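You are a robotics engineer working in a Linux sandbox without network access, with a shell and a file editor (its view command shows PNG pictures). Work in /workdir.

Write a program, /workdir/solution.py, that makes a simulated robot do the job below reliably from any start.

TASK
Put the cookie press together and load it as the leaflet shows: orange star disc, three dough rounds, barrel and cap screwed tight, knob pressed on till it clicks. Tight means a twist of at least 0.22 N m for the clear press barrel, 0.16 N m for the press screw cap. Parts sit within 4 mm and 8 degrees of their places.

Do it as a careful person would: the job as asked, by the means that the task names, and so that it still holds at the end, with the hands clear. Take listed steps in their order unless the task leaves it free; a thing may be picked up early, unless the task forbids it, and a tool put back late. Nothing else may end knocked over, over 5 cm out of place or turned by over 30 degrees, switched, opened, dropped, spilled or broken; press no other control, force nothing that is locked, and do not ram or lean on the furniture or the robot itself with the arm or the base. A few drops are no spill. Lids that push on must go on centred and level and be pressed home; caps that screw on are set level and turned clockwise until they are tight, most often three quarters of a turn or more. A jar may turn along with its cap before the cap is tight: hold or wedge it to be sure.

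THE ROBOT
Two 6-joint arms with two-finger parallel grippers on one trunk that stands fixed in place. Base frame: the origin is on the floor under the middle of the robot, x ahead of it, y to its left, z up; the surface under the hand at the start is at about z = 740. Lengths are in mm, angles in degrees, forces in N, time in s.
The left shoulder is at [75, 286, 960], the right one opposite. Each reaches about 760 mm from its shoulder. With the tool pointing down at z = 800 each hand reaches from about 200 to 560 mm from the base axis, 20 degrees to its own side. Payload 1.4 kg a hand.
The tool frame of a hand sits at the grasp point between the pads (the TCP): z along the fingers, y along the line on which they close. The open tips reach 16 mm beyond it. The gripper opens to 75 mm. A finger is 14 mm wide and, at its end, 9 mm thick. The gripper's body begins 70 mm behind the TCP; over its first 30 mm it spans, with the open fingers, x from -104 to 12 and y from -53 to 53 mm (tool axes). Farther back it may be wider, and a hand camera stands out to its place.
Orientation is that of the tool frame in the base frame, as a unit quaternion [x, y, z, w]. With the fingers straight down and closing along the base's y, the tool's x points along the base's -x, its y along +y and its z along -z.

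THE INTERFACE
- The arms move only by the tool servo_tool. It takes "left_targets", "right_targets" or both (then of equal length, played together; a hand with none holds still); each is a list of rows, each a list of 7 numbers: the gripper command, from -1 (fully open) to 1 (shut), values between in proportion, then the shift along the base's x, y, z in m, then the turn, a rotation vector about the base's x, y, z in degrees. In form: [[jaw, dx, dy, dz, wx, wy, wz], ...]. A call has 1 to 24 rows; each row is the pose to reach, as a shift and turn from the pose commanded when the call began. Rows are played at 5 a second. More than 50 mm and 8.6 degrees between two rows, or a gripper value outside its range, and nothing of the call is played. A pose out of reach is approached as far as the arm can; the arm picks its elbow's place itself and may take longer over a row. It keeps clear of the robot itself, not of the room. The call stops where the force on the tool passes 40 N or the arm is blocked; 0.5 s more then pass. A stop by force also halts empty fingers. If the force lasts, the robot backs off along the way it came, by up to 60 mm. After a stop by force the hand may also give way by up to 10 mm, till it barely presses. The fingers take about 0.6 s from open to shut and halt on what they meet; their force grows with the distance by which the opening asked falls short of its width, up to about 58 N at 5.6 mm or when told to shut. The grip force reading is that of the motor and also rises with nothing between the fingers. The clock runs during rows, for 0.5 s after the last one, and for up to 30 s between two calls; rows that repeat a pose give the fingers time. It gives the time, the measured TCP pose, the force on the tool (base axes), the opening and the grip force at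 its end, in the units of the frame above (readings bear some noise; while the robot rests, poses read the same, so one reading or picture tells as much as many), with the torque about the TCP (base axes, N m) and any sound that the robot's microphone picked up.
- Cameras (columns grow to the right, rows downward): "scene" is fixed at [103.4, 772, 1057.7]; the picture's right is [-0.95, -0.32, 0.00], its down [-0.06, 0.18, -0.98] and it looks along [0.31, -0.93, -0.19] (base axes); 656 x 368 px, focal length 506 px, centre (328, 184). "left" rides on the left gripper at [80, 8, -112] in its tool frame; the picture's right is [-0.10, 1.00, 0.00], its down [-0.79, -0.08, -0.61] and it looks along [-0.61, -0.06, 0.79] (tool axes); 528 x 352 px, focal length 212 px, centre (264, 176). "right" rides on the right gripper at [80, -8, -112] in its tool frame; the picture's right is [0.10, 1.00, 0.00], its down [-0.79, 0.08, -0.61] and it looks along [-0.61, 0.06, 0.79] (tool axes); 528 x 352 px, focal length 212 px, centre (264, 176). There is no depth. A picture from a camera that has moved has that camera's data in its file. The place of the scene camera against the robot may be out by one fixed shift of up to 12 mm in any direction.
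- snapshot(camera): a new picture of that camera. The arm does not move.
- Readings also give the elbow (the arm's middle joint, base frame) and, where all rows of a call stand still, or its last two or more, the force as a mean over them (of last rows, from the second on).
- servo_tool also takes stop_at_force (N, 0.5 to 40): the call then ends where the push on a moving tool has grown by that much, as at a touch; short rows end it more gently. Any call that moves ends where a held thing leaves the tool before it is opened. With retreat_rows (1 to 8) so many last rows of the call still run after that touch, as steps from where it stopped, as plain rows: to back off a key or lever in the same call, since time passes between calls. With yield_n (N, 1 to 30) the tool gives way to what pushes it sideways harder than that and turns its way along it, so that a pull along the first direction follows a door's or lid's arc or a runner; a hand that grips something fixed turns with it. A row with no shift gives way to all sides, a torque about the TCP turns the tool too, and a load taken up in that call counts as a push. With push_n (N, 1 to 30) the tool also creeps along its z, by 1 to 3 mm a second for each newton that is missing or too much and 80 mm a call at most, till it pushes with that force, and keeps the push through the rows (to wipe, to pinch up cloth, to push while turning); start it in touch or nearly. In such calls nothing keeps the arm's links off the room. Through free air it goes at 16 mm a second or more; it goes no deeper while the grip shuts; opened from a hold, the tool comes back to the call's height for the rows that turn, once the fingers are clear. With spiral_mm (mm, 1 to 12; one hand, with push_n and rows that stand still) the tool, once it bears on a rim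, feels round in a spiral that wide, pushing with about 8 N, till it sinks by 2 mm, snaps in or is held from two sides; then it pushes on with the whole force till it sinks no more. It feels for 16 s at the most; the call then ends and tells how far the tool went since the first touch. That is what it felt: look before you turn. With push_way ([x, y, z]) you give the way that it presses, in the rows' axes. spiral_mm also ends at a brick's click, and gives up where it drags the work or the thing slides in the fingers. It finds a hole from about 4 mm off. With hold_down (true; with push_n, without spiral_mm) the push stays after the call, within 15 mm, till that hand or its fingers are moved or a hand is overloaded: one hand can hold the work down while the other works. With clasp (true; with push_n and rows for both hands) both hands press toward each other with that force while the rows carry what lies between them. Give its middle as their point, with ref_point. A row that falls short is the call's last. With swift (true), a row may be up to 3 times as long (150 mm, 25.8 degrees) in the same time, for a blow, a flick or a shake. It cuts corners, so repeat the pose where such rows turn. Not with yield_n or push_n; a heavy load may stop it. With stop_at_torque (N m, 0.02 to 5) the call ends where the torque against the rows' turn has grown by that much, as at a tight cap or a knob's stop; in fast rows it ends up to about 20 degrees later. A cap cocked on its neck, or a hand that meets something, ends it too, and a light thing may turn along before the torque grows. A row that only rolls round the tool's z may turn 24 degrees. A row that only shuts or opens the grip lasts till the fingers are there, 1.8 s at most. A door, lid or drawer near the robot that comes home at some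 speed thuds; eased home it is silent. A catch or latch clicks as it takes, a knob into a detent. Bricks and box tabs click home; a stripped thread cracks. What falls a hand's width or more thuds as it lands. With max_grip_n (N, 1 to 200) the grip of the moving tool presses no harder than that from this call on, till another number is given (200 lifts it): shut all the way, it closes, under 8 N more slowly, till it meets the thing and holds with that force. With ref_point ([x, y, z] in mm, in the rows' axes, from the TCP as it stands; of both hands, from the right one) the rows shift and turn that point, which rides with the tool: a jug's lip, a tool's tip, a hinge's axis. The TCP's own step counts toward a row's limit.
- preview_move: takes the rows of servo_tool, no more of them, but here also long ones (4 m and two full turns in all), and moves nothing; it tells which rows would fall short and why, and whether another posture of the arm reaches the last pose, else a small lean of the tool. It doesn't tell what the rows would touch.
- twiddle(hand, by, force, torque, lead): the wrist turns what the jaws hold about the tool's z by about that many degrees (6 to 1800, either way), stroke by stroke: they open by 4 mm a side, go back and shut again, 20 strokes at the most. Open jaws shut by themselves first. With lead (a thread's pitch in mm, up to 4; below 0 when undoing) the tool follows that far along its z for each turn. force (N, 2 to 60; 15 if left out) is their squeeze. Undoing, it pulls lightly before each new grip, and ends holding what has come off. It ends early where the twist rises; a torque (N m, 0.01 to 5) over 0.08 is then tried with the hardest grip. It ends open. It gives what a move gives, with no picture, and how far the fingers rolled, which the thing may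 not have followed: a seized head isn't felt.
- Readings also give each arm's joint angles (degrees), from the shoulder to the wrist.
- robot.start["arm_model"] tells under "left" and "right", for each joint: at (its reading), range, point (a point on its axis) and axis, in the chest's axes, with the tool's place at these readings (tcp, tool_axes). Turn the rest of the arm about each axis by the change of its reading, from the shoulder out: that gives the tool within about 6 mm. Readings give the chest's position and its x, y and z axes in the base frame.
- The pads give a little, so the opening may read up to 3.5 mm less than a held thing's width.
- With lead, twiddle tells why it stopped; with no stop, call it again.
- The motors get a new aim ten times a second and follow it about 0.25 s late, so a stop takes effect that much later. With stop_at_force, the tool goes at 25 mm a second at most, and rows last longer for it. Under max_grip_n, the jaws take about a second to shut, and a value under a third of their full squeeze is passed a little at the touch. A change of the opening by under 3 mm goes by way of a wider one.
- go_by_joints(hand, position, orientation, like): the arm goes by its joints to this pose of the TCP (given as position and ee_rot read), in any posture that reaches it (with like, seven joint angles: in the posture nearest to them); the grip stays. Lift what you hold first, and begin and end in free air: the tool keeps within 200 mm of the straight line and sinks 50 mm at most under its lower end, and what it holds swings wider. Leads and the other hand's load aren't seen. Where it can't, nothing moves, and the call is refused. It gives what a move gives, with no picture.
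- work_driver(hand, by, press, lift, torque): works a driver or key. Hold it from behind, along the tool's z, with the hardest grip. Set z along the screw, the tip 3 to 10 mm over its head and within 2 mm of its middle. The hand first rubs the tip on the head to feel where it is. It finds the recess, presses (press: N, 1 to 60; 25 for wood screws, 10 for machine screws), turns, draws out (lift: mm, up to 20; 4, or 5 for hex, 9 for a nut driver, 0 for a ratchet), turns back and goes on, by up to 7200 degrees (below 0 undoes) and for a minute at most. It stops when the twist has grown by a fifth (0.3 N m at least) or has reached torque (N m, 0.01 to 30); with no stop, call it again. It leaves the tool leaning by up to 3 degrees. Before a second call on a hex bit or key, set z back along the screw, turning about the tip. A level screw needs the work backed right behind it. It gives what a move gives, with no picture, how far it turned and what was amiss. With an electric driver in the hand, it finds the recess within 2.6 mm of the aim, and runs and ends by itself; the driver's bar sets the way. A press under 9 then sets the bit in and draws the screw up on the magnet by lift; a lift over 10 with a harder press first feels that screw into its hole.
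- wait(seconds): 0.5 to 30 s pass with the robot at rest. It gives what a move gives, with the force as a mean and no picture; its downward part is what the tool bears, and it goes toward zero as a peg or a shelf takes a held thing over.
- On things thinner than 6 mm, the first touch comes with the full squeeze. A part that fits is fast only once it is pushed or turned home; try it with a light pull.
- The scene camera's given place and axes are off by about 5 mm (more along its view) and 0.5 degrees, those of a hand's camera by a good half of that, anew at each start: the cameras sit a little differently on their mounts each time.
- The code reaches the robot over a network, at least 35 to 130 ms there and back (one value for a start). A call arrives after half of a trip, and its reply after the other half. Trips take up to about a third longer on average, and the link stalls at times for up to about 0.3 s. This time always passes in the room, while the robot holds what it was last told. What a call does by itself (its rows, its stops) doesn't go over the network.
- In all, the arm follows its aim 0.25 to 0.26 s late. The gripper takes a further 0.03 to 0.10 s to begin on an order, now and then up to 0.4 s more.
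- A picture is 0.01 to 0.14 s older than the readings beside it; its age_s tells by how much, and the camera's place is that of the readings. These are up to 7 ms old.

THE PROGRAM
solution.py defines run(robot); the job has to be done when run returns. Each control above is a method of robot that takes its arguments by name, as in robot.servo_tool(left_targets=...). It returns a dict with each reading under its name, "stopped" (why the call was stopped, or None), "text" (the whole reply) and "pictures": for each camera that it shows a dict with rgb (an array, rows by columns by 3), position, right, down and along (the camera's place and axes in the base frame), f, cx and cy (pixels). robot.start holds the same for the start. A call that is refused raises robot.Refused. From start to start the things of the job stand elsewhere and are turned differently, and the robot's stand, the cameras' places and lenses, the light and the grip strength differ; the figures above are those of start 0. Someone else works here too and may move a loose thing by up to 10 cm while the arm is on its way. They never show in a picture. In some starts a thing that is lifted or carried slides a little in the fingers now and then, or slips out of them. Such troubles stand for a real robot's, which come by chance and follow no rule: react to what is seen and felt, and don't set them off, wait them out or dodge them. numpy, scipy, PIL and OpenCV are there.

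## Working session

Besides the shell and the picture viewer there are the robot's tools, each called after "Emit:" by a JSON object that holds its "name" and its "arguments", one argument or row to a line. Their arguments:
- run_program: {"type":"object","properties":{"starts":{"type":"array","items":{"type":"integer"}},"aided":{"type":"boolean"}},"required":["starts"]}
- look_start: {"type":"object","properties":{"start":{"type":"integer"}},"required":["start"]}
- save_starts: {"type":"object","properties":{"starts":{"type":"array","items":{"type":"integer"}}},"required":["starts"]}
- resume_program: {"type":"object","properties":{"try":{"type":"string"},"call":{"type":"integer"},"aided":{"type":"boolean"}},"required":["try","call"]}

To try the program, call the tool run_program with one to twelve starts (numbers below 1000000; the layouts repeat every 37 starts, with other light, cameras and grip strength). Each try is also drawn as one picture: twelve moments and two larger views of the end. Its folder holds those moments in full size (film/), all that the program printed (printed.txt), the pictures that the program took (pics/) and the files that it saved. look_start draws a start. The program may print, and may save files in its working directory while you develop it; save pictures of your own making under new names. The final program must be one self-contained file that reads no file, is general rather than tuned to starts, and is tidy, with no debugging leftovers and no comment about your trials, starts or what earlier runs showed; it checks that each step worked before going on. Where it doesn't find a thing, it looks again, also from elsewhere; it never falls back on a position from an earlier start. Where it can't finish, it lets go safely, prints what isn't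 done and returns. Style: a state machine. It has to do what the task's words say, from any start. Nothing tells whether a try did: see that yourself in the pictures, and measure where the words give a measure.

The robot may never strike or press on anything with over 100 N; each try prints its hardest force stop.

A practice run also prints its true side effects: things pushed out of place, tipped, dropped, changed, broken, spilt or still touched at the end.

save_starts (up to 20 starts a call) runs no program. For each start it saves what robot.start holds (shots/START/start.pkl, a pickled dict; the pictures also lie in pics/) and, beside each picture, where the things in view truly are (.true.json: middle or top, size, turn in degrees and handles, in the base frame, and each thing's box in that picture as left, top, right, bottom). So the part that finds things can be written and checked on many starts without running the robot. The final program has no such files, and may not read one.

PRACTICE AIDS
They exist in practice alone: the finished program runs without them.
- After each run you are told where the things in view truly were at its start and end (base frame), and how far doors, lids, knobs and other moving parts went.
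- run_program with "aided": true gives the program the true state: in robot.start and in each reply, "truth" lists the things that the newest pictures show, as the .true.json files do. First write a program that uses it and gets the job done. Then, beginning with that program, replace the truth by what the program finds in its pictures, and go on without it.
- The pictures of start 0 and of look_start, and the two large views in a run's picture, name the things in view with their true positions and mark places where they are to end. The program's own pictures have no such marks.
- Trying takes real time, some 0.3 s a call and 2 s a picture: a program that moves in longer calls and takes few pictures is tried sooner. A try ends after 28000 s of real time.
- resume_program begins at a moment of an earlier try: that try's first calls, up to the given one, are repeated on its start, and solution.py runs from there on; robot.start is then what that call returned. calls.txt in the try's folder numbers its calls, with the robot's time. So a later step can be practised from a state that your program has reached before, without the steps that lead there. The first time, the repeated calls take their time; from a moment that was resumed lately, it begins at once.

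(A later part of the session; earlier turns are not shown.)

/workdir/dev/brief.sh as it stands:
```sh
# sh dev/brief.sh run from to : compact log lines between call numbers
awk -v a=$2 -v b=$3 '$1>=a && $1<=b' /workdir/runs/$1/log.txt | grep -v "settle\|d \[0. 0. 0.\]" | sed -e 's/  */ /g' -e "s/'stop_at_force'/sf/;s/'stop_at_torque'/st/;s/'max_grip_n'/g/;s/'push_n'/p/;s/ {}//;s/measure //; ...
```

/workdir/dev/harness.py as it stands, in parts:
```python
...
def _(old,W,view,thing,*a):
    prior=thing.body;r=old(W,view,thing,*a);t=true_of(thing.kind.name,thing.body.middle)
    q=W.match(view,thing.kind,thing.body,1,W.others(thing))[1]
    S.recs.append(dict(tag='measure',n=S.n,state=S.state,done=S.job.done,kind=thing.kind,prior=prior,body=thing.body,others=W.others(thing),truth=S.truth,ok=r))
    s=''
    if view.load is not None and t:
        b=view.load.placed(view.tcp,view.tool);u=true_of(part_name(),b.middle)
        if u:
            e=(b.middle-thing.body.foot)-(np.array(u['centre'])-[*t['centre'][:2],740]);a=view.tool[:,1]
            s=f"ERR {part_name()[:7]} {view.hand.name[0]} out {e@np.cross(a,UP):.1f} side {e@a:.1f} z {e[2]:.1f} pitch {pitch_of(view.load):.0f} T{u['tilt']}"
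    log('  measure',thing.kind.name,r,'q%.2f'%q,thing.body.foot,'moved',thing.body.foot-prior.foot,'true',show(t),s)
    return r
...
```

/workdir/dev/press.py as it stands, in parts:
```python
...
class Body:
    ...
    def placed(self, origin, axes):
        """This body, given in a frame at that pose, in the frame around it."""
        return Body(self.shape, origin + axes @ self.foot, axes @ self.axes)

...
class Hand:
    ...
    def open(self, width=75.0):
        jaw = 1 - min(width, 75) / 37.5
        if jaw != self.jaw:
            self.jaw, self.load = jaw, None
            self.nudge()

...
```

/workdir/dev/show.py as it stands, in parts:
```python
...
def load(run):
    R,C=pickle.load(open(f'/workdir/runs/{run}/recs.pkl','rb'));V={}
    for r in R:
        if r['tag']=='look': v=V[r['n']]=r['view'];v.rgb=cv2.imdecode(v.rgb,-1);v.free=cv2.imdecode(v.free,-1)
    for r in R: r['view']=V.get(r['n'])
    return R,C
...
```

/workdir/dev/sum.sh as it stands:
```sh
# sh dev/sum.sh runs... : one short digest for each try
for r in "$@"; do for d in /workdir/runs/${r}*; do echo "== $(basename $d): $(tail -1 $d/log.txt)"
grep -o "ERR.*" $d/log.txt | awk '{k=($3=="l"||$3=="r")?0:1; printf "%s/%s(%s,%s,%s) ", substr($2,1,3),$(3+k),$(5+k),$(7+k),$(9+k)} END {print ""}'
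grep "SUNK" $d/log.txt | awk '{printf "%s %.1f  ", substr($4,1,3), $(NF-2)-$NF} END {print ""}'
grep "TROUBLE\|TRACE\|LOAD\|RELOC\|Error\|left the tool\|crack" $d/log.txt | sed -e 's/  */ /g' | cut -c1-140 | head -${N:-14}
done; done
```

Emit:
{"name": "run_program", "arguments": {
  "starts": [0,1,2,7],
  "aided": true
}}

```text
start 0: the program ran to its end; ended at 634 s after 391 calls; force stops 0; side effects: none; picture: runs/022_start0/film.png
truly, at the start (base frame, mm): press foot ring middle [264.0, -4.0, 752.0], turned -59.0 degrees; orange star disc middle [335.0, 92.0, 760.0], turned -90.0 degrees; cocoa dough round middle [421.0, -8.0, 752.0], turned 149.0 degrees; vanilla dough round middle [561.0, 133.0, 752.0], turned -63.0 degrees; cocoa dough round middle [279.0, -217.0, 752.0], turned 153.0 degrees; press plunger middle [548.0, -55.0, 785.0], turned 136.0 degrees; clear press barrel middle [401.0, -227.0, 787.0], turned -16.0 degrees; press screw cap middle [539.0, -134.0, 748.0], turned -99.0 degrees; red press knob middle [364.0, 168.0, 754.0], turned 154.0 degrees; yellow flower disc middle [255.0, 92.0, 760.0], turned -90.0 degrees; small white board middle [363.0, -136.0, 743.0], turned -90.0 degrees; wooden disc rest middle [335.0, 92.0, 749.0], turned -90.0 degrees; blue clover disc middle [415.0, 91.0, 760.0], turned -90.0 degrees; clear square lid middle [333.0, -422.0, 760.0], turned -90.0 degrees; brown carton middle [288.0, 364.0, 754.0], turned -86.0 degrees; yellow carton middle [398.0, 364.0, 754.0], turned -95.0 degrees
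truly, at the end (base frame, mm): press foot ring middle [340.0, -58.0, 752.0], turned -82.0 degrees; cocoa dough round middle [339.0, -56.0, 765.0], turned 128.0 degrees; vanilla dough round middle [340.0, -58.0, 789.0], turned -4.0 degrees; cocoa dough round middle [341.0, -58.0, 813.0], turned 164.0 degrees; press plunger middle [340.0, -58.0, 870.0], turned 143.0 degrees; clear press barrel middle [340.0, -58.0, 800.0], turned 176.0 degrees; press screw cap middle [340.0, -58.0, 845.0], turned 95.0 degrees; red press knob middle [340.0, -58.0, 919.0], turned 140.0 degrees; clear square lid middle [333.0, -422.0, 760.0], turned -90.0 degrees; yellow carton middle [398.0, 364.0, 754.0], turned -95.0 degrees; clear gift box middle [333.0, -622.0, 758.0], turned -90.0 degrees; red divider strip middle [466.0, -527.0, 760.0], turned -90.0 degrees; green carton middle [508.0, 364.0, 754.0], turned -87.0 degrees; yellow flower disc middle [255.0, 92.0, 760.0], turned -90.0 degrees; small white board middle [363.0, -136.0, 743.0], turned -90.0 degrees; red divider strip middle [499.0, -527.0, 760.0], turned -90.0 degrees
truly, parts that move: pink cookie mailer right inner wall turns from 90 (shut) to 0 (open) degrees: -0 at the start, -0 to -0 on the way, -0 at the end; pink cookie mailer right wall top turns from 90 (shut) to 0 (open) degrees: -0 at the start, -0 to -0 on the way, -0 at the end; pink cookie mailer right outer wall turns from 90 (shut) to 0 (open) degrees: -0 at the start, -0 to -0 on the way, -0 at the end; pink cookie mailer right front ear turns from 90 (shut) to 0 (open) degrees: -0 at the start, -0 to -0 on the way, -0 at the end; pink cookie mailer right back ear turns from 90 (shut) to 0 (open) degrees: 0 at the start, 0 to 0 on the way, 0 at the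 end; pink cookie mailer right lid wing turns from 90 (shut) to 0 (open) degrees: 0 at the start, 0 to 0 on the way, 0 at the end
done 8 t 633.7 cpu 55

start 1: the program ran to its end; ended at 626 s after 372 calls; force stops 0; side effects: none; picture: runs/022_start1/film.png
truly, at the start (base frame, mm): press foot ring middle [346.0, -60.0, 752.0], turned 25.0 degrees; orange star disc middle [356.0, 92.0, 760.0], turned -91.0 degrees; cocoa dough round middle [277.0, -237.0, 755.0], turned 75.0 degrees; vanilla dough round middle [268.0, 4.0, 752.0], turned 9.0 degrees; cocoa dough round middle [452.0, -15.0, 752.0], turned -141.0 degrees; press plunger middle [419.0, 244.0, 785.0], turned 63.0 degrees; clear press barrel middle [507.0, -277.0, 787.0], turned 51.0 degrees; press screw cap middle [554.0, -149.0, 748.0], turned 169.0 degrees; red press knob middle [587.0, 148.0, 754.0], turned -43.0 degrees; yellow flower disc middle [276.0, 93.0, 760.0], turned -91.0 degrees; wooden disc rest middle [356.0, 92.0, 749.0], turned -91.0 degrees; small white board middle [363.0, -186.0, 743.0], turned -90.0 degrees; blue clover disc middle [436.0, 90.0, 760.0], turned -91.0 degrees; brown carton middle [288.0, 314.0, 754.0], turned -86.0 degrees; yellow carton middle [398.0, 314.0, 754.0], turned -95.0 degrees; clear square lid middle [333.0, -472.0, 760.0], turned -90.0 degrees
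truly, at the end (base frame, mm): press foot ring middle [349.0, -85.0, 752.0], turned 20.0 degrees; cocoa dough round middle [350.0, -84.0, 813.0], turned 91.0 degrees; vanilla dough round middle [350.0, -84.0, 789.0], turned -7.0 degrees; cocoa dough round middle [348.0, -84.0, 765.0], turned -84.0 degrees; press plunger middle [349.0, -84.0, 870.0], turned 18.0 degrees; clear press barrel middle [349.0, -85.0, 800.0], turned -78.0 degrees; press screw cap middle [349.0, -85.0, 845.0], turned 109.0 degrees; red press knob middle [349.0, -84.0, 919.0], turned -80.0 degrees; brown carton middle [288.0, 314.0, 754.0], turned -86.0 degrees; clear square lid middle [333.0, -472.0, 760.0], turned -90.0 degrees; pink cookie mailer right front ear middle [271.0, 497.0, 741.0], turned to -0.0 degrees (shut 90.0, open 0.0); pink cookie mailer right inner wall middle [350.0, 423.0, 741.0], turned to -0.0 degrees (shut 90.0, open 0.0); pink cookie mailer right outer wall middle [350.0, 486.0, 741.0], turned to -0.0 degrees (shut 90.0, open 0.0); yellow carton middle [398.0, 314.0, 754.0], turned -95.0 degrees; pink cookie mailer front wall middle [270.0, 609.0, 741.0], turned to 0.0 degrees (shut 90.0, open 0.0); pink cookie mailer right back ear middle [429.0, 497.0, 741.0], turned to 0.0 degrees (shut 90.0, open 0.0)
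truly, parts that move: pink cookie mailer right inner wall turns from 90 (shut) to 0 (open) degrees: -0 at the start, -0 to -0 on the way, -0 at the end; pink cookie mailer right wall top turns from 90 (shut) to 0 (open) degrees: -0 at the start, -0 to -0 on the way, -0 at the end; pink cookie mailer right outer wall turns from 90 (shut) to 0 (open) degrees: -0 at the start, -0 to -0 on the way, -0 at the end; pink cookie mailer right front ear turns from 90 (shut) to 0 (open) degrees: -0 at the start, -0 to -0 on the way, -0 at the end; pink cookie mailer front wall turns from 90 (shut) to 0 (open) degrees: 0 at the start, 0 to 0 on the way, 0 at the end; pink cookie mailer right back ear turns from 90 (shut) to 0 (open) degrees: 0 at the start, 0 to 0 on the way, 0 at the end
fetch: the fingers met something on their way to the knob
done 8 t 625.9 cpu 53

start 2: the program ran to its end; ended at 87 s after 51 calls; force stops 0; side effects: none; picture: runs/022_start2/film.png
truly, at the start (base frame, mm): press foot ring middle [522.0, 28.0, 752.0], turned -71.0 degrees; orange star disc middle [558.0, 171.0, 760.0], turned -90.0 degrees; cocoa dough round middle [410.0, -169.0, 752.0], turned -38.0 degrees; vanilla dough round middle [499.0, -175.0, 752.0], turned -98.0 degrees; cocoa dough round middle [435.0, 88.0, 752.0], turned 126.0 degrees; press plunger middle [744.0, 221.0, 785.0], turned 84.0 degrees; clear press barrel middle [676.0, 58.0, 787.0], turned 87.0 degrees; press screw cap middle [745.0, -153.0, 748.0], turned 110.0 degrees; red press knob middle [490.0, 244.0, 754.0], turned -20.0 degrees; yellow flower disc middle [478.0, 170.0, 760.0], turned -90.0 degrees; wooden disc rest middle [558.0, 171.0, 749.0], turned -90.0 degrees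; brown carton middle [488.0, 414.0, 754.0], turned -86.0 degrees; small white board middle [563.0, -86.0, 743.0], turned -90.0 degrees; blue clover disc middle [638.0, 171.0, 760.0], turned -90.0 degrees; yellow carton middle [598.0, 414.0, 754.0], turned -95.0 degrees; clear square lid middle [533.0, -372.0, 760.0], turned -90.0 degrees
truly, at the end (base frame, mm): press foot ring middle [522.0, 28.0, 752.0], turned -71.0 degrees; orange star disc middle [558.0, 171.0, 760.0], turned -90.0 degrees; cocoa dough round middle [410.0, -169.0, 752.0], turned -38.0 degrees; vanilla dough round middle [499.0, -175.0, 752.0], turned -98.0 degrees; cocoa dough round middle [435.0, 88.0, 752.0], turned 126.0 degrees; press plunger middle [744.0, 221.0, 785.0], turned 84.0 degrees; clear press barrel middle [676.0, 58.0, 787.0], turned 87.0 degrees; press screw cap middle [745.0, -153.0, 748.0], turned 110.0 degrees; red press knob middle [490.0, 244.0, 754.0], turned -20.0 degrees; small white board middle [563.0, -86.0, 743.0], turned -90.0 degrees; yellow flower disc middle [478.0, 170.0, 760.0], turned -90.0 degrees; wooden disc rest middle [558.0, 171.0, 749.0], turned -90.0 degrees; blue clover disc middle [638.0, 171.0, 760.0], turned -90.0 degrees; brown carton middle [488.0, 414.0, 754.0], turned -86.0 degrees; yellow carton middle [598.0, 414.0, 754.0], turned -95.0 degrees; clear square lid middle [533.0, -372.0, 760.0], turned -90.0 degrees
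truly, parts that move: pink cookie mailer right inner wall turns from 90 (shut) to 0 (open) degrees: -0 at the start, -0 to -0 on the way, -0 at the end; pink cookie mailer right front ear turns from 90 (shut) to 0 (open) degrees: -0 at the start, -0 to -0 on the way, -0 at the end; pink cookie mailer right wall top turns from 90 (shut) to 0 (open) degrees: -0 at the start, -0 to -0 on the way, -0 at the end
place_ring: there is no free place for the press
place_ring: there is no free place for the press
place_ring: there is no free place for the press
place_ring: there is no free place for the press
place_ring: there is no free place for the press
place_ring: there is no free place for the press
place_ring: there is no free place for the press
place_ring: there is no free place for the press
not done: orange disc, barrel, cocoa round, vanilla round, cocoa round, plunger, cap, knob
done 0 t 86.5 cpu 24

start 7: the program ran to its end; ended at 729 s after 434 calls; force stops 0; side effects: none; picture: runs/022_start7/film.png
truly, at the start (base frame, mm): press foot ring middle [542.0, -117.0, 752.0], turned -72.0 degrees; orange star disc middle [328.0, 76.0, 760.0], turned -58.0 degrees; cocoa dough round middle [272.0, -275.0, 756.0], turned 100.0 degrees; vanilla dough round middle [298.0, -196.0, 758.0], turned 29.0 degrees; cocoa dough round middle [363.0, -78.0, 752.0], turned -25.0 degrees; press plunger middle [508.0, 5.0, 785.0], turned 10.0 degrees; clear press barrel middle [503.0, 82.0, 787.0], turned -177.0 degrees; press screw cap middle [488.0, -241.0, 748.0], turned -7.0 degrees; red press knob middle [241.0, -114.0, 754.0], turned 34.0 degrees; pink cookie mailer right inner wall middle [300.0, 423.0, 741.0], turned to -0.0 degrees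 (shut 90.0, open 0.0); pink cookie mailer right wall top middle [300.0, 454.0, 741.0], turned to -0.0 degrees (shut 90.0, open 0.0); small white board middle [292.0, -220.0, 743.0], turned -78.0 degrees; pink cookie mailer right outer wall middle [300.0, 486.0, 741.0], turned to -0.0 degrees (shut 90.0, open 0.0); yellow carton middle [348.0, 314.0, 754.0], turned -95.0 degrees; brown carton middle [238.0, 314.0, 754.0], turned -86.0 degrees; pink cookie mailer right front ear middle [221.0, 497.0, 741.0], turned to -0.0 degrees (shut 90.0, open 0.0)
truly, at the end (base frame, mm): press foot ring middle [386.0, 177.0, 752.0], turned -44.0 degrees; cocoa dough round middle [386.0, 177.0, 813.0], turned 152.0 degrees; cocoa dough round middle [387.0, 176.0, 765.0], turned 63.0 degrees; press plunger middle [386.0, 177.0, 870.0], turned 14.0 degrees; clear press barrel middle [386.0, 177.0, 800.0], turned -6.0 degrees; press screw cap middle [386.0, 177.0, 845.0], turned -145.0 degrees; red press knob middle [386.0, 177.0, 919.0], turned 65.0 degrees; clear square lid middle [283.0, -472.0, 760.0], turned -90.0 degrees; yellow carton middle [348.0, 314.0, 754.0], turned -95.0 degrees; small white board middle [292.0, -220.0, 743.0], turned -78.0 degrees; pink cookie mailer front wall middle [220.0, 609.0, 741.0], turned to 0.0 degrees (shut 90.0, open 0.0); green carton middle [458.0, 314.0, 754.0], turned -87.0 degrees; red divider strip middle [416.0, -577.0, 760.0], turned -90.0 degrees; red divider strip middle [449.0, -577.0, 760.0], turned -90.0 degrees; clear gift box middle [283.0, -672.0, 758.0], turned -90.0 degrees; wooden strip rack middle [466.0, -577.0, 749.0], turned -90.0 degrees
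truly, parts that move: pink cookie mailer right inner wall turns from 90 (shut) to 0 (open) degrees: -0 at the start, -0 to -0 on the way, -0 at the end; pink cookie mailer right wall top turns from 90 (shut) to 0 (open) degrees: -0 at the start, -0 to -0 on the way, -0 at the end; pink cookie mailer right outer wall turns from 90 (shut) to 0 (open) degrees: -0 at the start, -0 to -0 on the way, -0 at the end; pink cookie mailer right front ear turns from 90 (shut) to 0 (open) degrees: -0 at the start, -0 to -0 on the way, -0 at the end; pink cookie mailer right back ear turns from 90 (shut) to 0 (open) degrees: 0 at the start, 0 to 0 on the way, 0 at the end; pink cookie mailer front wall turns from 90 (shut) to 0 (open) degrees: 0 at the start, 0 to 0 on the way, 0 at the end
done 8 t 728.5 cpu 60
```

```bash
cd /workdir; sh dev/sum.sh 022; grep -B6 -A8 TROUBLE runs/022_start1/log.txt | sed -e 's/  */ /g' | cut -c1-170
```

```text
== 022_start0: 391 t634 END 8
ora/r(-0.3,-0.4,0.5) bar/r(-0.1,0.2,-0.3) coc/r(out,side,z) van/l(1.8,-0.3,-3.2) coc/r(out,side,z) plu/r(1.3,0.3,1.0) cap/r(1.5,-0.5,0.3) kno/l(-0.5,1.5,0.2) 
rin -0.6  ora 0.8  bar -0.3  pre -1.3  coc 0.9  van -5.3  van -3.9  coc 0.0  coc -1.3  plu 0.3  cap 0.0  pre 0.3  kno 0.4  kno -0.2  
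176 t290 RELOCATE vanilla round
188 t315 LOAD [-4. -0.5 26.4] d [-3.6 -0.4 3.3] pitch -2.4 d-2.4 w 38.0 true [506, 184, 793] y46 T1 z781
207 t340 LOAD [-6.1 -1. 29.9] d [-4. -1.2 5.3] pitch -3.8 d-3.5 w 38.1 true [333, -54, 895] y7 T1 z883
218 t354 RELOCATE cocoa round
359 t584 LOAD [ -0.2 0. 119.8] d [-0.5 -0.3 -1.2] pitch -0.7 d-1.0 w 56.4 true [336, -61, 787] y-83 T1 z774
== 022_start1: 372 t626 END 8
ora/r(-0.6,0.9,0.6) bar/r(1.1,-0.3,-0.2) coc/r(out,side,z) van/r(1.9,-0.2,-2.6) coc/r(out,side,z) coc/r(out,side,z) coc/r(out,side,z) plu/l(-0.9,-0.0,1.7) cap/r(0.3,-1.0,0.7) kno/l(-0.9,-0.0,1.8) 
ora -1.3  bar -0.2  pre -1.6  coc -3.7  van -5.4  coc -0.2  coc 2.2  plu 1.2  cap 0.3  pre -0.7  kno 1.0  kno 0.5  
173 t298 LOAD [-1.8 0.5 31.1] d [-0.5 -0.3 2.8] pitch -2.0 d-2.2 w 38.5 true [352, -75, 895] y-9 T0 z883
182 t309 RELOCATE cocoa round
304 t508 LOAD [ 1.8 0.9 119.2] d [ 0.9 0.5 -0.8] pitch 0.9 d1.0 w 56.6 true [352, -161, 872] y-10 T0 z860
330 t556 LOAD [ 5.7 0.8 119.7] d [ 2.5 -0.1 0.5] pitch 1.8 d0.9 w 55.1 true [346, -88, 787] y20 T1 z774
346 t583 TROUBLE the fingers met something on their way to the knob
== 022_start2: 51 t86 END 0


30 t43 TROUBLE there is no free place for the press
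33 t66 TROUBLE there is no free place for the press
36 t70 TROUBLE there is no free place for the press
39 t73 TROUBLE there is no free place for the press
42 t76 TROUBLE there is no free place for the press
45 t80 TROUBLE there is no free place for the press
48 t83 TROUBLE there is no free place for the press
51 t86 TROUBLE there is no free place for the press
== 022_start7: 434 t728 END 8
ora/l(0.5,-0.7,0.6) bar/l(8.8,5.7,8.0) bar/l(0.8,1.3,-0.3) bar/l(0.6,1.3,-0.2) coc/r(out,side,z) van/l(2.2,-0.8,-1.9) coc/r(out,side,z) plu/l(2.2,0.3,5.1) cap/r(-0.2,0.1,-0.3) kno/l(0.9,1.2,-0.3) 
rin -0.1  ora 1.6  bar -0.6  pre -1.7  coc -0.9  van -1.4  van -1.0  coc -0.1  coc 1.7  plu 0.7  cap -0.3  pre 0.5  kno -1.2  kno -1.4  
72 t129 TRACE barrel False [515.3 75.8 739.9] true [503, 82, 787] y-177 T0 z740
77 t136 TRACE barrel False [515.3 75.8 739.9] true [503, 82, 787] y-177 T0 z740
79 t140 TRACE barrel True [515.3 76.1 740. ] true [503, 82, 787] y-177 T0 z740
174 t300 LOAD [ 5.1 -0.6 103.2] d [ 1.8 0.2 -0.2] pitch 3.6 d3.4 w 46.6 true [366, 198, 790] y-42 T3 z776
198 t337 LOAD [-6.7 -0.5 27.2] d [-5. -1.9 0.6] pitch -1.2 d-1.1 w 38.4 true [378, 189, 898] y67 T1 z885
209 t352 RELOCATE vanilla round
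245 t408 LOAD [-5.2 -1.1 29.6] d [-2.9 -1.3 1.8] pitch 10.0 d4.7 w 38.5 true [373, 191, 897] y79 T0 z885
257 t424 RELOCATE cocoa round
287 t469 LOAD [ 7.3 0.6 26.2] d [-3.5 0.1 3. ] pitch 32.0 d2.1 w 38.1 true [375, 196, 894] y154 T0 z881
369 t618 TRACE press True [401.2 172.5 740. ] true [387, 178, 752] y-91 T0 z740
379 t630 LOAD [ -0.4 -0.4 118.7] d [-1. 0.8 -0.8] pitch 0.8 d0.8 w 56.8 true [270, 206, 875] y-95 T1 z863
402 t680 LOAD [ 2.1 -0.8 117.9] d [ 1. -0.3 -0.7] pitch 1.7 d1.0 w 56.8 true [383, 180, 786] y-46 T3 z772
338 t567 measure press True q0.39 [357.3 -80.9 740. ] moved [-0.2 0.4 0. ] true [349, -85, 752] y20 T0 z740 
338 t567 FETCH knob
342 t577 measure knob True q0.50 [591.9 152.3 740. ] moved [-0.8 0.2 0. ] true [587, 148, 754] y-43 T0 z740 
344 t580 . l {'stop_at_force': 10} tcp [585.5 153.9 789.2] yaw-16 F [-11.2 2.9 -0.3] Tz 0.01 w 60.0 stopped in row 4 (left hand): the force on the tool changed by as much
345 t581 . l {'stop_at_force': 10} tcp [587. 154. 787.3] yaw-16 F [-1. 1.6 0.1] Tz 0.03 w 60.0 stopped in row 3 (left hand): the force on the tool changed by as much as w
346 t583 . l {'stop_at_force': 10} tcp [588. 153.9 780.7] yaw-16 F [ 2.1 -0.8 0.4] Tz 0.0 w 60.0 stopped in row 4 (left hand): the force on the tool changed by as much as
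346 t583 TROUBLE the fingers met something on their way to the knob
346 t583 RECOVER knob
350 t589 measure press True q0.39 [357.4 -82.4 740. ] moved [ 0.2 -0.7 0. ] true [349, -85, 752] y20 T0 z740 
350 t589 FETCH knob
353 t595 measure knob True q0.49 [592.3 152.7 740. ] moved [0. 0. 0.] true [587, 148, 754] y-43 T0 z740 
355 t599 . l {'stop_at_force': 10} tcp [589.3 152.3 770.1] yaw-16 F [-1.2 0.8 0.1] Tz -0.05 w 59.9 stopped in row 7 (left hand): the force on the tool changed by as much 
355 t599 settle [-0.5 -1.1 0.4] -> [-0.5 -1.1 0.4] 0 calls
356 t601 . l {'max_grip_n': 200} tcp [589.3 152.4 770.1] yaw-16 F [ 1.1 -0.7 -0.8] Tz 0.02 w 32.9 
359 t604 LINE_UP knob
```

View /workdir/runs/022_start7/film.png

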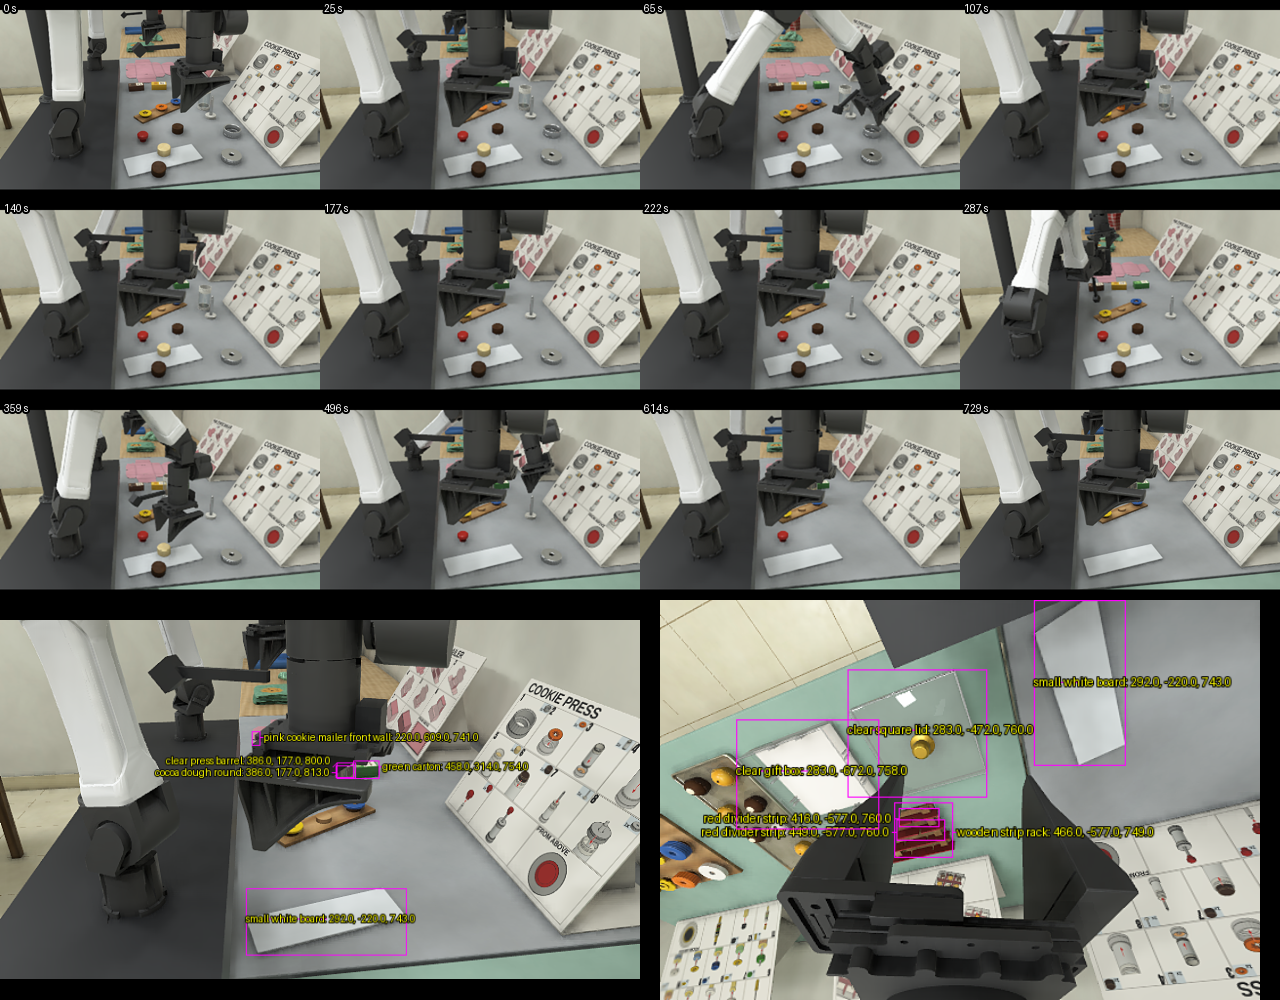

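```bash
cd /workdir; sed -i 's/{part_name()\[:7\]}/{part_name()[:3]}/' dev/harness.py; sed -i 's/k=(\$3=="l"||\$3=="r")?0:1/k=($4=="out")?0:1/' dev/sum.sh; sh dev/sum.sh 022 | grep "/[lr](";  sh dev/brief.sh 022_start7 66 104 190; python3 dev/show.py 022_start0 188 207 022_start1 173 022_start7 198 245 287 72 92
```

```text
ora/r(-0.3,-0.4,0.5) bar/r(-0.1,0.2,-0.3) coc/r(0.6,-0.4,0.2) van/l(1.8,-0.3,-3.2) coc/r(0.6,-0.2,0.6) plu/r(1.3,0.3,1.0) cap/r(1.5,-0.5,0.3) kno/l(-0.5,1.5,0.2) 
ora/r(-0.6,0.9,0.6) bar/r(1.1,-0.3,-0.2) coc/r(-0.2,-0.3,1.1) van/r(1.9,-0.2,-2.6) coc/r(-2.6,-0.4,3.1) coc/r(1.3,0.4,1.5) coc/r(0.7,0.3,1.2) plu/l(-0.9,-0.0,1.7) cap/r(0.3,-1.0,0.7) kno/l(-0.9,-0.0,1.8) 
ora/l(0.5,-0.7,0.6) bar/l(8.8,5.7,8.0) bar/l(0.8,1.3,-0.3) bar/l(0.6,1.3,-0.2) coc/l(1.0,0.2,-0.7) van/l(2.2,-0.8,-1.9) coc/r(1.6,0.0,-0.4) plu/l(2.2,0.3,5.1) cap/r(-0.2,0.1,-0.3) kno/l(0.9,1.2,-0.3) 
66 t122 . l foot [379.8 214.8 765.8] yaw-15 F [-0.2 0.3 2.4] Tz 0.04 w 46.3 
67 t123 . l tcp [380.5 215.2 778.4] yaw-15 F [0. 1.1 0.8] Tz -0.02 w 72.4 
68 t125 . l tcp [377.7 215.8 821.5] yaw-15 F [-0.2 0.8 -0.5] Tz -0.01 w 72.4 
68 t125 INSPECT orange disc
69 t125 press True q0.52 [376.8 209.7 740. ] moved [-0.2 -0.1 0. ] true [365, 215, 752] y-35 T0 z740 
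69 t125 FETCH barrel
72 t129 TRACE barrel False [515.3 75.8 739.9] true [503, 82, 787] y-177 T0 z740
77 t136 TRACE barrel False [515.3 75.8 739.9] true [503, 82, 787] y-177 T0 z740
79 t140 TRACE barrel True [515.3 76.1 740. ] true [503, 82, 787] y-177 T0 z740
82 t145 barrel True q0.53 [515.5 75.9 740. ] moved [0.4 0.1 0. ] true [503, 82, 787] y-177 T0 z740 
86 t151 . l {g: 200} tcp [513.5 77. 824.8] yaw-26 F [-2.5 1.2 0.6] Tz 0.0 w 47.0 
89 t154 LINE_UP barrel
91 t158 press True q0.44 [381.6 204.4 740. ] moved [ 4.4 -5.3 0. ] true [365, 215, 752] y-35 T0 z740 ERR barrel l out 8.8 side 5.7 z 8.0 pitch 10 T4
91 t158 LINE_UP barrel
93 t160 press True q0.49 [378. 210.7 740. ] moved [-3.6 6.3 0. ] true [365, 215, 752] y-35 T0 z740 ERR barrel l out 0.8 side 1.3 z -0.3 pitch 10 T2
93 t160 LINE_UP barrel
95 t163 press True q0.43 [378.3 210.8 740. ] moved [0.4 0.1 0. ] true [365, 215, 752] y-35 T0 z740 ERR barrel l out 0.6 side 1.3 z -0.2 pitch 10 T0
100 t172 INSERT barrel
101 t173 . l {p: 5.0} foot [378.6 210.5 760. ] yaw-16 F [ 0.4 0. -0.1] Tz -0.01 w 47.0 
102 t174 . l {p: 5.0} foot [378.4 210.4 756.9] yaw-16 F [-0.1 -0.3 4. ] Tz -0.03 w 47.0 
103 t175 . l {p: 5.0} foot [378.5 210.5 756.9] yaw-16 F [-0.1 -0.7 5.1] Tz -0.02 w 47.0 
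103 t175 SUNK barrel to 16.9 want 17.5
104 t176 . l foot [378.6 210.6 757. ] yaw-16 F [-1.1 0.4 3.4] Tz 0.0 w 47.0 Traceback (most recent call last):
  File "/workdir/dev/show.py", line 26, in <module>
    rs=[r for r in R if r['n']==int(a)];v=rs[0]['view']
                                          ~~^^^
IndexError: list index out of range
```

View /workdir/tmp/m.png

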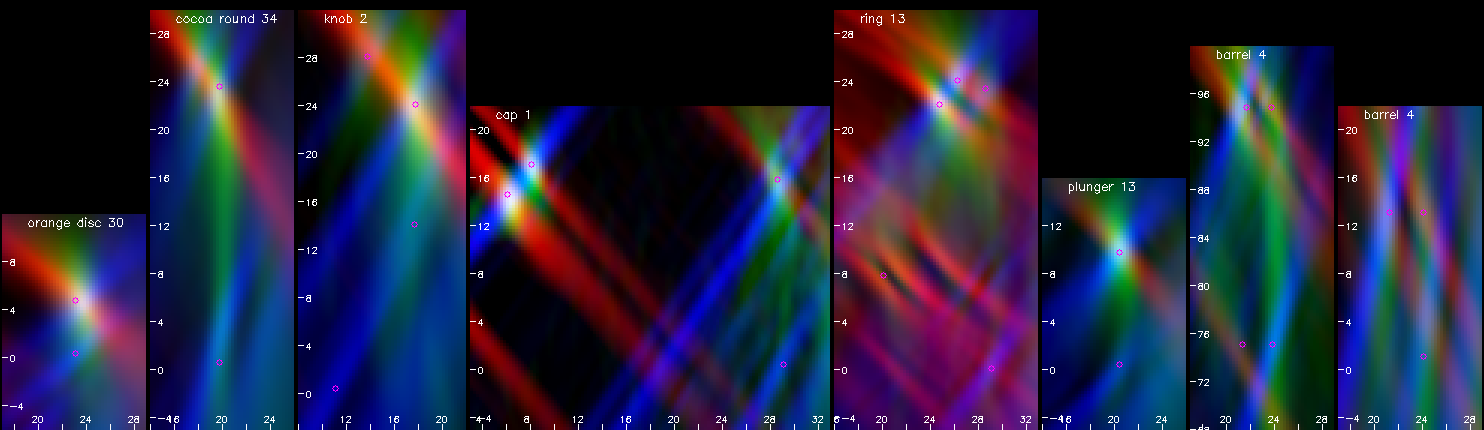

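```bash
cd /workdir; sed -i 's/ | grep -v "settle\\|d \\\[0. 0. 0.\\\]"/ | grep -v settle/' dev/brief.sh; cat dev/brief.sh | tail -1 | cut -c1-120; python3 dev/show.py 022_start0 188 207 022_start1 173 022_start7 198 245 287 72 91; cd dev; python3 - <<'E'
from show import *
np.set_printoptions(precision=1,suppress=True,linewidth=200)
R,C=load('022_start7')
for n,st,name,k,o in C:
    if 87<=n<=95:
        print(n,name,o.get('t'),o.get('left_position'),o.get('left_joint angles'),len(k.get('left_targets',[])),np.array(k['left_targets'][-1][1:])*[1000,1000,1000,1,1,1] if 'left_targets' in k else '',[ (a,b) for a,b in o.items() if not a.startswith(('left','right','chest','truth','t','stopped'))])
for r in R:
    if r['tag']=='look' and 87<=r['n']<=95: v=r['view'];print(r['n'],v.q,v.tcp,[t['centre'] for t in r['truth'] if 'barrel' in t['name']],v.load.placed(v.tcp,v.tool).middle if v.load else '')
E
```

```text
awk -v a=$2 -v b=$3 '$1>=a && $1<=b' /workdir/runs/$1/log.txt | grep -v settle | sed -e 's/  */ /g' -e "s/'stop_at_force
87 snapshot None None None 0  []
88 servo_tool 152.6 [504.6, 87.5, 832.6] [25.7, 64.7, 0.0, 38.3, 70.9, 89.8, -3.0] 3 [ 0.   0.1 11.9 -0.1 -0.3  0. ] []
89 servo_tool 154.5 [504.2, 88.1, 882.6] [25.7, 64.0, 0.0, 28.1, 80.4, 89.7, -3.2] 5 [-2.5  1.3 45.3 -0.2 -0.4 -0.1] []
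90 servo_tool 157.8 [349.2, 219.1, 871.6] [16.0, 16.8, 0.0, 110.0, 49.5, 89.9, -3.0] 13 [-142.2  130.5   -4.2    0.6    1.4   10.3] []
91 snapshot None None None 0  []
92 servo_tool 160.2 [376.8, 212.0, 884.9] [15.8, 17.8, 0.0, 105.0, 49.3, 89.7, -3.0] 2 [17.3 -5.6  6.9 -0.7 -2.2 -0.4] []
93 snapshot None None None 0  []
94 servo_tool 162.7 [363.0, 219.4, 876.8] [15.3, 17.2, 0.0, 108.0, 49.0, 89.8, -3.3] 2 [-14.    7.5  -6.5   0.7   1.9   0.4] []
95 snapshot None None None 0  []
87 [25.7 64.4 40.6 68.6 89.8 -3.2] [513.5  77.3 824.9] [[503.0, 82.0, 789.0]] [515.7  76.3 787.6]
91 [ 15.9  16.7 110.   49.4  89.9  -3. ] [361.3 212.2 873.5] [[337.0, 219.0, 828.0]] [363.6 211.4 836. ]
93 [ 15.8  17.7 105.1  49.1  89.7  -3. ] [388.2 204.4 887.9] [[379.0, 206.0, 851.0]] [393.1 202.8 850.7]
95 [ 15.2  17.1 108.1  48.9  89.9  -3.3] [374.6 212.1 879.2] [[364.0, 214.0, 842.0]] [378.3 210.9 841.8]
```

View /workdir/tmp/m.png

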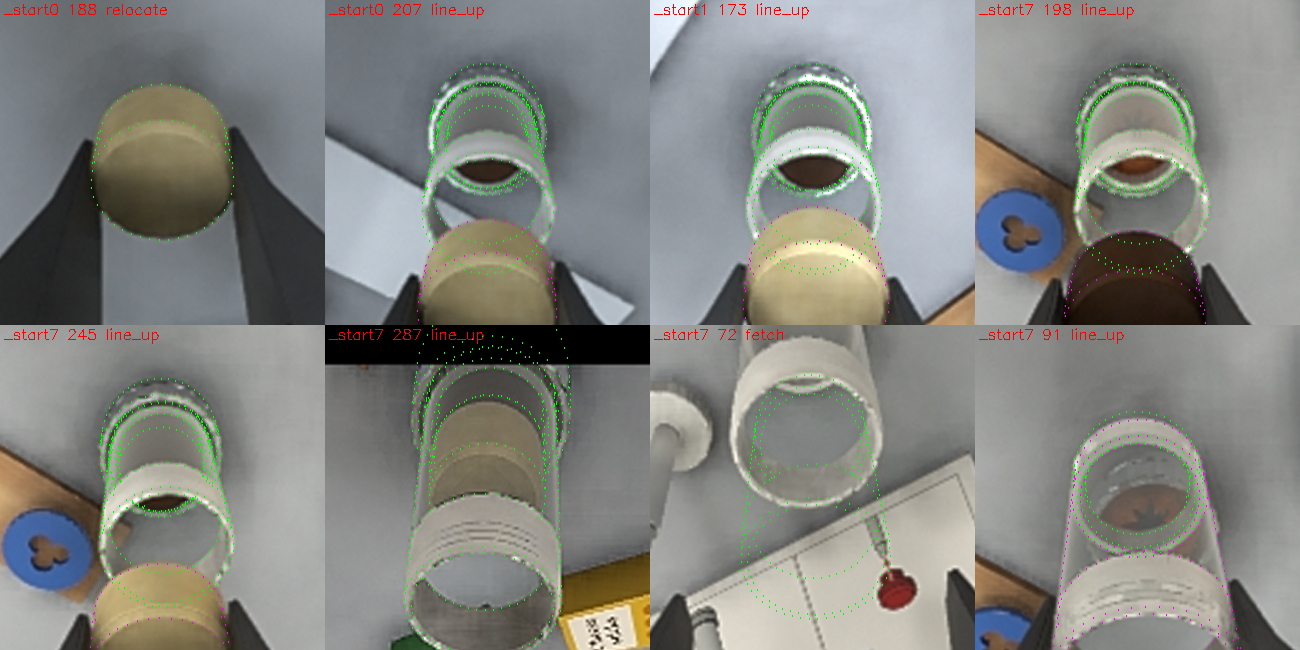

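```bash
cd /workdir/dev; python3 - <<'E'
from show import *
import json,glob
np.set_printoptions(precision=1,suppress=True,linewidth=200)
R,C=load('022_start7')
for n,st,name,k,o in C:
    if 68<=n<=74 or n in(89,90,91):
        print(n,name,o.get('t'),o.get('left_position'),o.get('left_joint angles'),len(k.get('left_targets',[])),[ (a,b) for a,b in o.items() if not a.startswith(('left','right','chest','truth','t','stopped'))])
        if n in(71,90): print(np.array(k['left_targets'])[-6:,1:]*[1000,1000,1000,1,1,1])
for r in R:
    if r['tag']=='look' and 68<=r['n']<=74: v=r['view'];print(r['n'],v.q,v.tcp)
for f in sorted(glob.glob('/workdir/runs/022_start7/pics/*.json'))[20:32]: print(f[-14:],json.load(open(f)).get('age_s'),end=';')
# lag at the end of all long moves
for run in('022_start0','022_start1','022_start7'):
    R,C=load(run);o=[]
    prev={}
    for (n,st,name,k,out),nx in zip(C,C[1:]):
        if name=='servo_tool' and nx[2]=='snapshot':
            v=[r['view'] for r in R if r['tag']=='look' and r['n']==nx[0]][0];h=v.name
            q=np.delete(out[h+'_joint angles'],2);o.append((round(float(np.abs(v.q-q).max()),1),n))
    print(run,sorted(o)[-8:])
E
```

```text
68 servo_tool 124.6 [366.7, 222.7, 822.6] [14.5, 31.9, 0.0, 101.7, 50.8, 89.9, -3.4] 6 []
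69 snapshot None None None 0 []
70 servo_tool 126.1 [366.6, 222.7, 823.0] [14.5, 31.9, 0.0, 101.6, 50.9, 89.9, -3.4] 1 []
71 servo_tool 129.2 [499.9, 90.0, 873.2] [25.7, 66.0, 0.0, 26.6, 82.0, 89.6, -3.1] 12 []
[[ 105.8  -83.6   64.8   -2.3   -6.5   -6.9]
 [ 118.5 -100.8   63.2   -2.9   -7.8   -8.3]
 [ 128.3 -117.7   60.5   -3.5   -9.    -9.6]
 [ 135.2 -134.    57.    -4.1  -10.3  -11. ]
 [ 135.2 -134.    54.8   -4.1  -10.3  -11. ]
 [ 135.2 -134.    54.8   -4.1  -10.3  -11. ]]
72 snapshot None None None 0 []
73 servo_tool 130.9 [500.7, 89.5, 870.2] [25.6, 66.6, 0.0, 26.0, 82.1, 89.5, -3.1] 1 []
74 servo_tool 133.9 [286.9, 291.3, 993.3] [2.3, 2.9, 0.0, 99.3, 81.3, 90.0, -0.7] 12 []
89 servo_tool 154.5 [504.2, 88.1, 882.6] [25.7, 64.0, 0.0, 28.1, 80.4, 89.7, -3.2] 5 []
90 servo_tool 157.8 [349.2, 219.1, 871.6] [16.0, 16.8, 0.0, 110.0, 49.5, 89.9, -3.0] 13 []
[[ -94.2  100.1   49.9    0.5    1.     7.8]
 [-117.1  115.6   44.8    0.6    1.2    9. ]
 [-142.2  130.5   37.4    0.6    1.4   10.3]
 [-141.5  130.3   16.4    0.6    1.4   10.3]
 [-142.2  130.5   -4.2    0.6    1.4   10.3]
 [-142.2  130.5   -4.2    0.6    1.4   10.3]]
91 snapshot None None None 0 []
69 [ 14.5  31.8 101.8  50.7  89.9  -3.4] [378.2 215.9 821.9]
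72 [25.6 65.4 27.7 81.2 89.7 -3.2] [508.7  79.3 872.6]
058_right.json 0.042;/065_left.json 0.049;/070_left.json 0.023;/075_left.json 0.041;/085_left.json 0.052;/089_left.json 0.054;/092_left.json 0.046;/094_left.json 0.051;/097_left.json 0.023;/100_left.json 0.026;/106_left.json 0.049;/111_left.json 0.035;022_start0 [(0.3, 6), (0.3, 118), (0.4, 288), (0.4, 377), (0.4, 389), (0.5, 158), (0.7, 183), (0.8, 179)]
022_start1 [(0.3, 273), (0.3, 360), (0.3, 370), (0.4, 21), (0.4, 199), (0.4, 202), (0.4, 284), (0.4, 295)]
022_start7 [(0.5, 305), (0.5, 370), (0.5, 416), (0.6, 301), (0.8, 186), (0.9, 188), (1.1, 71), (1.4, 233)]
```

```bash
cd /workdir/dev; cat > lag.py <<'E'
import sys,pickle,numpy as np
np.set_printoptions(precision=1,suppress=True,linewidth=200)
for run in sys.argv[1:]:
    R,C=pickle.load(open(f'/workdir/runs/{run}/recs.pkl','rb'))
    for h in('left','right'):
        out=[];prev=None
        for n,st,name,k,o in C:
            if h+'_position' not in o: continue
            p=np.array(o[h+'_position']);mine=h+'_targets' in k
            if prev is not None:
                if mine and not o['stopped'] and 'push_n' not in k:
                    d=p-prev-np.array(k[h+'_targets'][-1][1:4])*1000;out.append((round(float(np.linalg.norm(d)),1),n,len(k[h+'_targets'])))
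            prev=p
        a=np.array([x[0] for x in out]);print(run,h,len(a),'median %.1f p90 %.1f'%(np.median(a),np.percentile(a,90)),sorted(out)[-7:])
E
python3 lag.py 022_start0 022_start1 022_start7; sh brief.sh 022_start7 225 250 200;  python3 - <<'E'
import pickle,numpy as np
np.set_printoptions(precision=1,suppress=True,linewidth=200)
R,C=pickle.load(open(f'/workdir/runs/022_start7/recs.pkl','rb'))
for n,st,name,k,o in C:
    if n in(71,90): print(np.diff(np.vstack([np.zeros(6),np.array(k['left_targets'])[:,1:]*[1000,1000,1000,1,1,1]]),axis=0)[:,:3].round().astype(int).tolist(),o['left_wrist_force'],o['left_torque'])
E
```

```text
022_start0 left 75 median 2.5 p90 5.4 [(5.5, 212, 4), (5.7, 199, 3), (5.9, 187, 22), (6.7, 144, 1), (6.9, 195, 7), (7.1, 204, 4), (11.1, 389, 6)]
022_start0 right 196 median 2.2 p90 6.0 [(9.4, 58, 13), (10.4, 115, 6), (10.6, 267, 3), (11.2, 324, 1), (11.7, 314, 6), (12.1, 102, 1), (12.1, 333, 3)]
022_start1 left 62 median 1.7 p90 4.3 [(4.3, 246, 22), (4.8, 325, 1), (5.1, 359, 4), (5.2, 232, 4), (5.6, 123, 1), (8.3, 244, 6), (14.6, 370, 6)]
022_start1 right 193 median 2.2 p90 6.1 [(10.4, 301, 4), (11.7, 199, 6), (12.2, 212, 2), (16.5, 96, 6), (16.9, 282, 6), (17.0, 293, 6), (17.2, 84, 6)]
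022_start7 left 207 median 1.9 p90 6.4 [(10.0, 236, 10), (10.2, 376, 3), (12.2, 92, 2), (12.6, 311, 7), (14.5, 90, 13), (14.8, 235, 3), (17.0, 190, 3)]
022_start7 right 94 median 2.3 p90 5.6 [(6.6, 284, 3), (6.9, 275, 6), (9.5, 341, 6), (9.8, 328, 3), (10.7, 46, 6), (11.2, 296, 6), (11.9, 37, 3)]
225 t376 . r {p: 5.0} foot [ 341.5 -113.7 738.6] yaw34 F [-1.1 0.2 5.3] Tz 0.02 w 38.4 
225 t376 SUNK vanilla round to -1.4 want 0
229 t379 vanilla round True q0.65 [ 340.8 -114.1 740. ] moved [-0.4 0.3 0. ] true [332, -108, 752] y42 T0 z740 
229 t379 FETCH vanilla round
234 t390 vanilla round True q0.53 [ 339.7 -109.6 740. ] moved [-1.5 4.4 0. ] true [332, -108, 752] y42 T0 z740 
240 t401 . l {g: 15} tcp [ 339.4 -109.2 767.4] yaw-56 F [-0.8 0.9 -0.1] Tz 0.0 w 38.5 
243 t404 LINE_UP vanilla round
245 t408 LOAD [-5.2 -1.1 29.6] d [-2.9 -1.3 1.8] pitch 10.0 d4.7 w 38.5 true [373, 191, 897] y79 T0 z885
245 t408 press True q0.47 [387.6 190.1 739.9] moved [0.9 1. 0. ] true [374, 194, 752] y-41 T0 z740 ERR vanilla l out 2.2 side -0.8 z -1.9 pitch 10 T0
250 t416 INSERT vanilla round
[[1, 0, 28], [-1, 0, 29], [26, -16, 4], [24, -16, 3], [21, -17, 2], [19, -17, 0], [16, -17, -1], [13, -17, -2], [10, -17, -3], [7, -16, -4], [0, 0, -2], [0, 0, 0]] [7.2, -2.0, 0.1] [0.04, 0.02, 0.01]
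[[-6, 3, 19], [-7, 3, 19], [-6, 15, 7], [-9, 15, 5], [-12, 16, 3], [-15, 16, 1], [-18, 16, -1], [-20, 16, -3], [-23, 15, -5], [-25, 15, -7], [1, 0, -21], [-1, 0, -21], [0, 0, 0]] [-2.4, 0.9, -2.4] [0.0, -0.01, -0.04]
```

```bash
cd /workdir/dev; cat > seq.py <<'E'
import sys,pickle,numpy as np
np.set_printoptions(precision=1,suppress=True,linewidth=200)
run=sys.argv[1];R,C=pickle.load(open(f'/workdir/runs/{run}/recs.pkl','rb'));want=set()
for a in sys.argv[2:]: lo,hi=map(int,a.split('-'));want|=set(range(lo,hi+1))
prev={}
for n,st,name,k,o in C:
    for h in('left','right'):
        if h+'_position' not in o: continue
        p=np.array(o[h+'_position'])
        if n in want and h+'_targets' in k:
            T=np.array(k[h+'_targets']);print(n,st,h[0],len(T),'t%.1f'%o['t'],'shift',T[-1,1:4]*1000,'spin',T[-1,4:],'miss',p-prev[h]-T[-1,1:4]*1000,'F',np.array(o[h+'_wrist_force']),'w',o[h+'_gripper_width'],{a:b for a,b in k.items() if 'targ' not in a and 'way' not in a} or '','STOP' if o['stopped'] else '')
        prev[h]=p
E
python3 seq.py 022_start1 80-86 199-199 281-282; python3 seq.py 022_start7 187-191 232-236 310-311;python3 seq.py 022_start0 101-102 332-333 389-389
```

```text
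80 run_down r 13 t136.9 shift [0. 0. 0.] spin [  -0.   -0. -110.] miss [-1.1 -6.7  2.2] F [-1.  -1.9  9.6] w 46.7 {'push_n': 8} 
81 run_down r 13 t140.2 shift [0. 0. 0.] spin [  -0.   -0. -110.] miss [-4.5  3.1 -3.9] F [ 2.5 -1.3 11.1] w 46.7 {'push_n': 8} 
82 run_down r 1 t141.0 shift [0. 0. 3.] spin [0. 0. 0.] miss [-0.4 -0.1 -3. ] F [-2.  -1.4  9. ] w 46.7  
83 run_down r 1 t142.4 shift [0. 0. 0.] spin [0. 0. 0.] miss [-2.7 -1.8  0.2] F [ 0.  -0.5  0.9] w 72.6  
84 run_down r 6 t144.2 shift [-1.3 -0.6 49.9] spin [-0.  0.  0.] miss [  7.8   4.8 -14.5] F [ 0.3 -0.5 -0.4] w 72.6  
85 run_down r 1 t145.0 shift [0. 0. 0.] spin [0. 0. 0.] miss [0. 0. 0.] F [-0.4  0.2  0. ] w 72.6  
86 run_down r 22 t150.1 shift [-29.8 -40.5  45.8] spin [ -2.4   2.8 141.9] miss [0.8 0.3 2.8] F [2.4 1.1 0.2] w 72.6  
199 relocate r 6 t334.1 shift [-0.1 -0.5 50. ] spin [ 0.  0. -0.] miss [ -3.6  -0.9 -11.1] F [ 3.1  1.  -1. ] w 66.1  
281 run_down r 1 t462.2 shift [0. 0. 0.] spin [0. 0. 0.] miss [-3.3 -2.   0.5] F [-0.8 -0.1  0.4] w 74.9  
282 run_down r 6 t464.0 shift [-1.4 -0.7 49.8] spin [-0.  0.  0.] miss [  8.9   3.1 -14. ] F [-0.2  0.8 -1.3] w 74.9  
188 fetch l 4 t321.7 shift [  4.2 -11.9   1.4] spin [ -0.6   0.3 -14.9] miss [-0.7  5.  -5.8] F [ 0.6 -1.4  0.3] w 63.6  
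190 fetch l 3 t323.2 shift [ -4.    2.4 -16.3] spin [-1.5 -0.9 -0.9] miss [ 5.8 -8.  13.8] F [-1.4  2.9  0.5] w 63.6  
191 fetch l 10 t325.8 shift [ -5.8   7.6 -41.8] spin [2.9 2.2 0.3] miss [-3.7  4.3 -8.2] F [-0.8  0.7 -0.2] w 63.6 {'stop_at_force': 10} 
232 fetch l 22 t389.1 shift [ 158.1 -437.6 -150.9] spin [ -1.4  -5.2 -74.3] miss [ 1.3 -1.7  4.3] F [ 4.1 -4.8 -0.5] w 64.5  
233 fetch l 3 t390.3 shift [-38.5 -44.3 -32.4] spin [-0.   0.  -6.5] miss [-1.5  1.6 -6.2] F [ 1.7 -3.8  0.1] w 64.5  
235 fetch l 3 t391.7 shift [  0.4   2.  -16.2] spin [-1.1 -0.8  0.1] miss [ 3.1 -6.6 12.9] F [-5.1  6.9 -0.2] w 64.5  
236 fetch l 10 t394.3 shift [ -2.5   5.2 -40.9] spin [ 2.6  1.5 -0.1] miss [-3.4  5.  -8. ] F [0.8 0.7 0.2] w 64.5 {'stop_at_force': 10} 
311 line_up l 7 t510.9 shift [  7.7  -0.3 -24.2] spin [-0.5 -0.8  0.3] miss [ 6.5 -2.4 10.5] F [ 0.3  0.2 -0.2] w 10.6  
101 run_down r 1 t162.7 shift [0. 0. 3.] spin [0. 0. 0.] miss [-0.1  0.2 -2.9] F [ 0.3 -0.9  8. ] w 47.2  
102 run_down r 1 t163.7 shift [0. 0. 0.] spin [0. 0. 0.] miss [ -1.3  -2.1 -11.8] F [-0.6 -0.5  0.9] w 73.0  
333 tighten r 3 t534.8 shift [ 0.1 -0.1 12. ] spin [-0.  -0.3 -0.4] miss [ -4.5  -5.  -10.2] F [-0.5 -1.1 -3. ] w 56.4  
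389 insert l 6 t628.6 shift [-2.8  4.2 49.7] spin [ 0. -0.  0.] miss [  1.7  -1.6 -10.8] F [ 0.  -0.5 -0.5] w 60.1  
```

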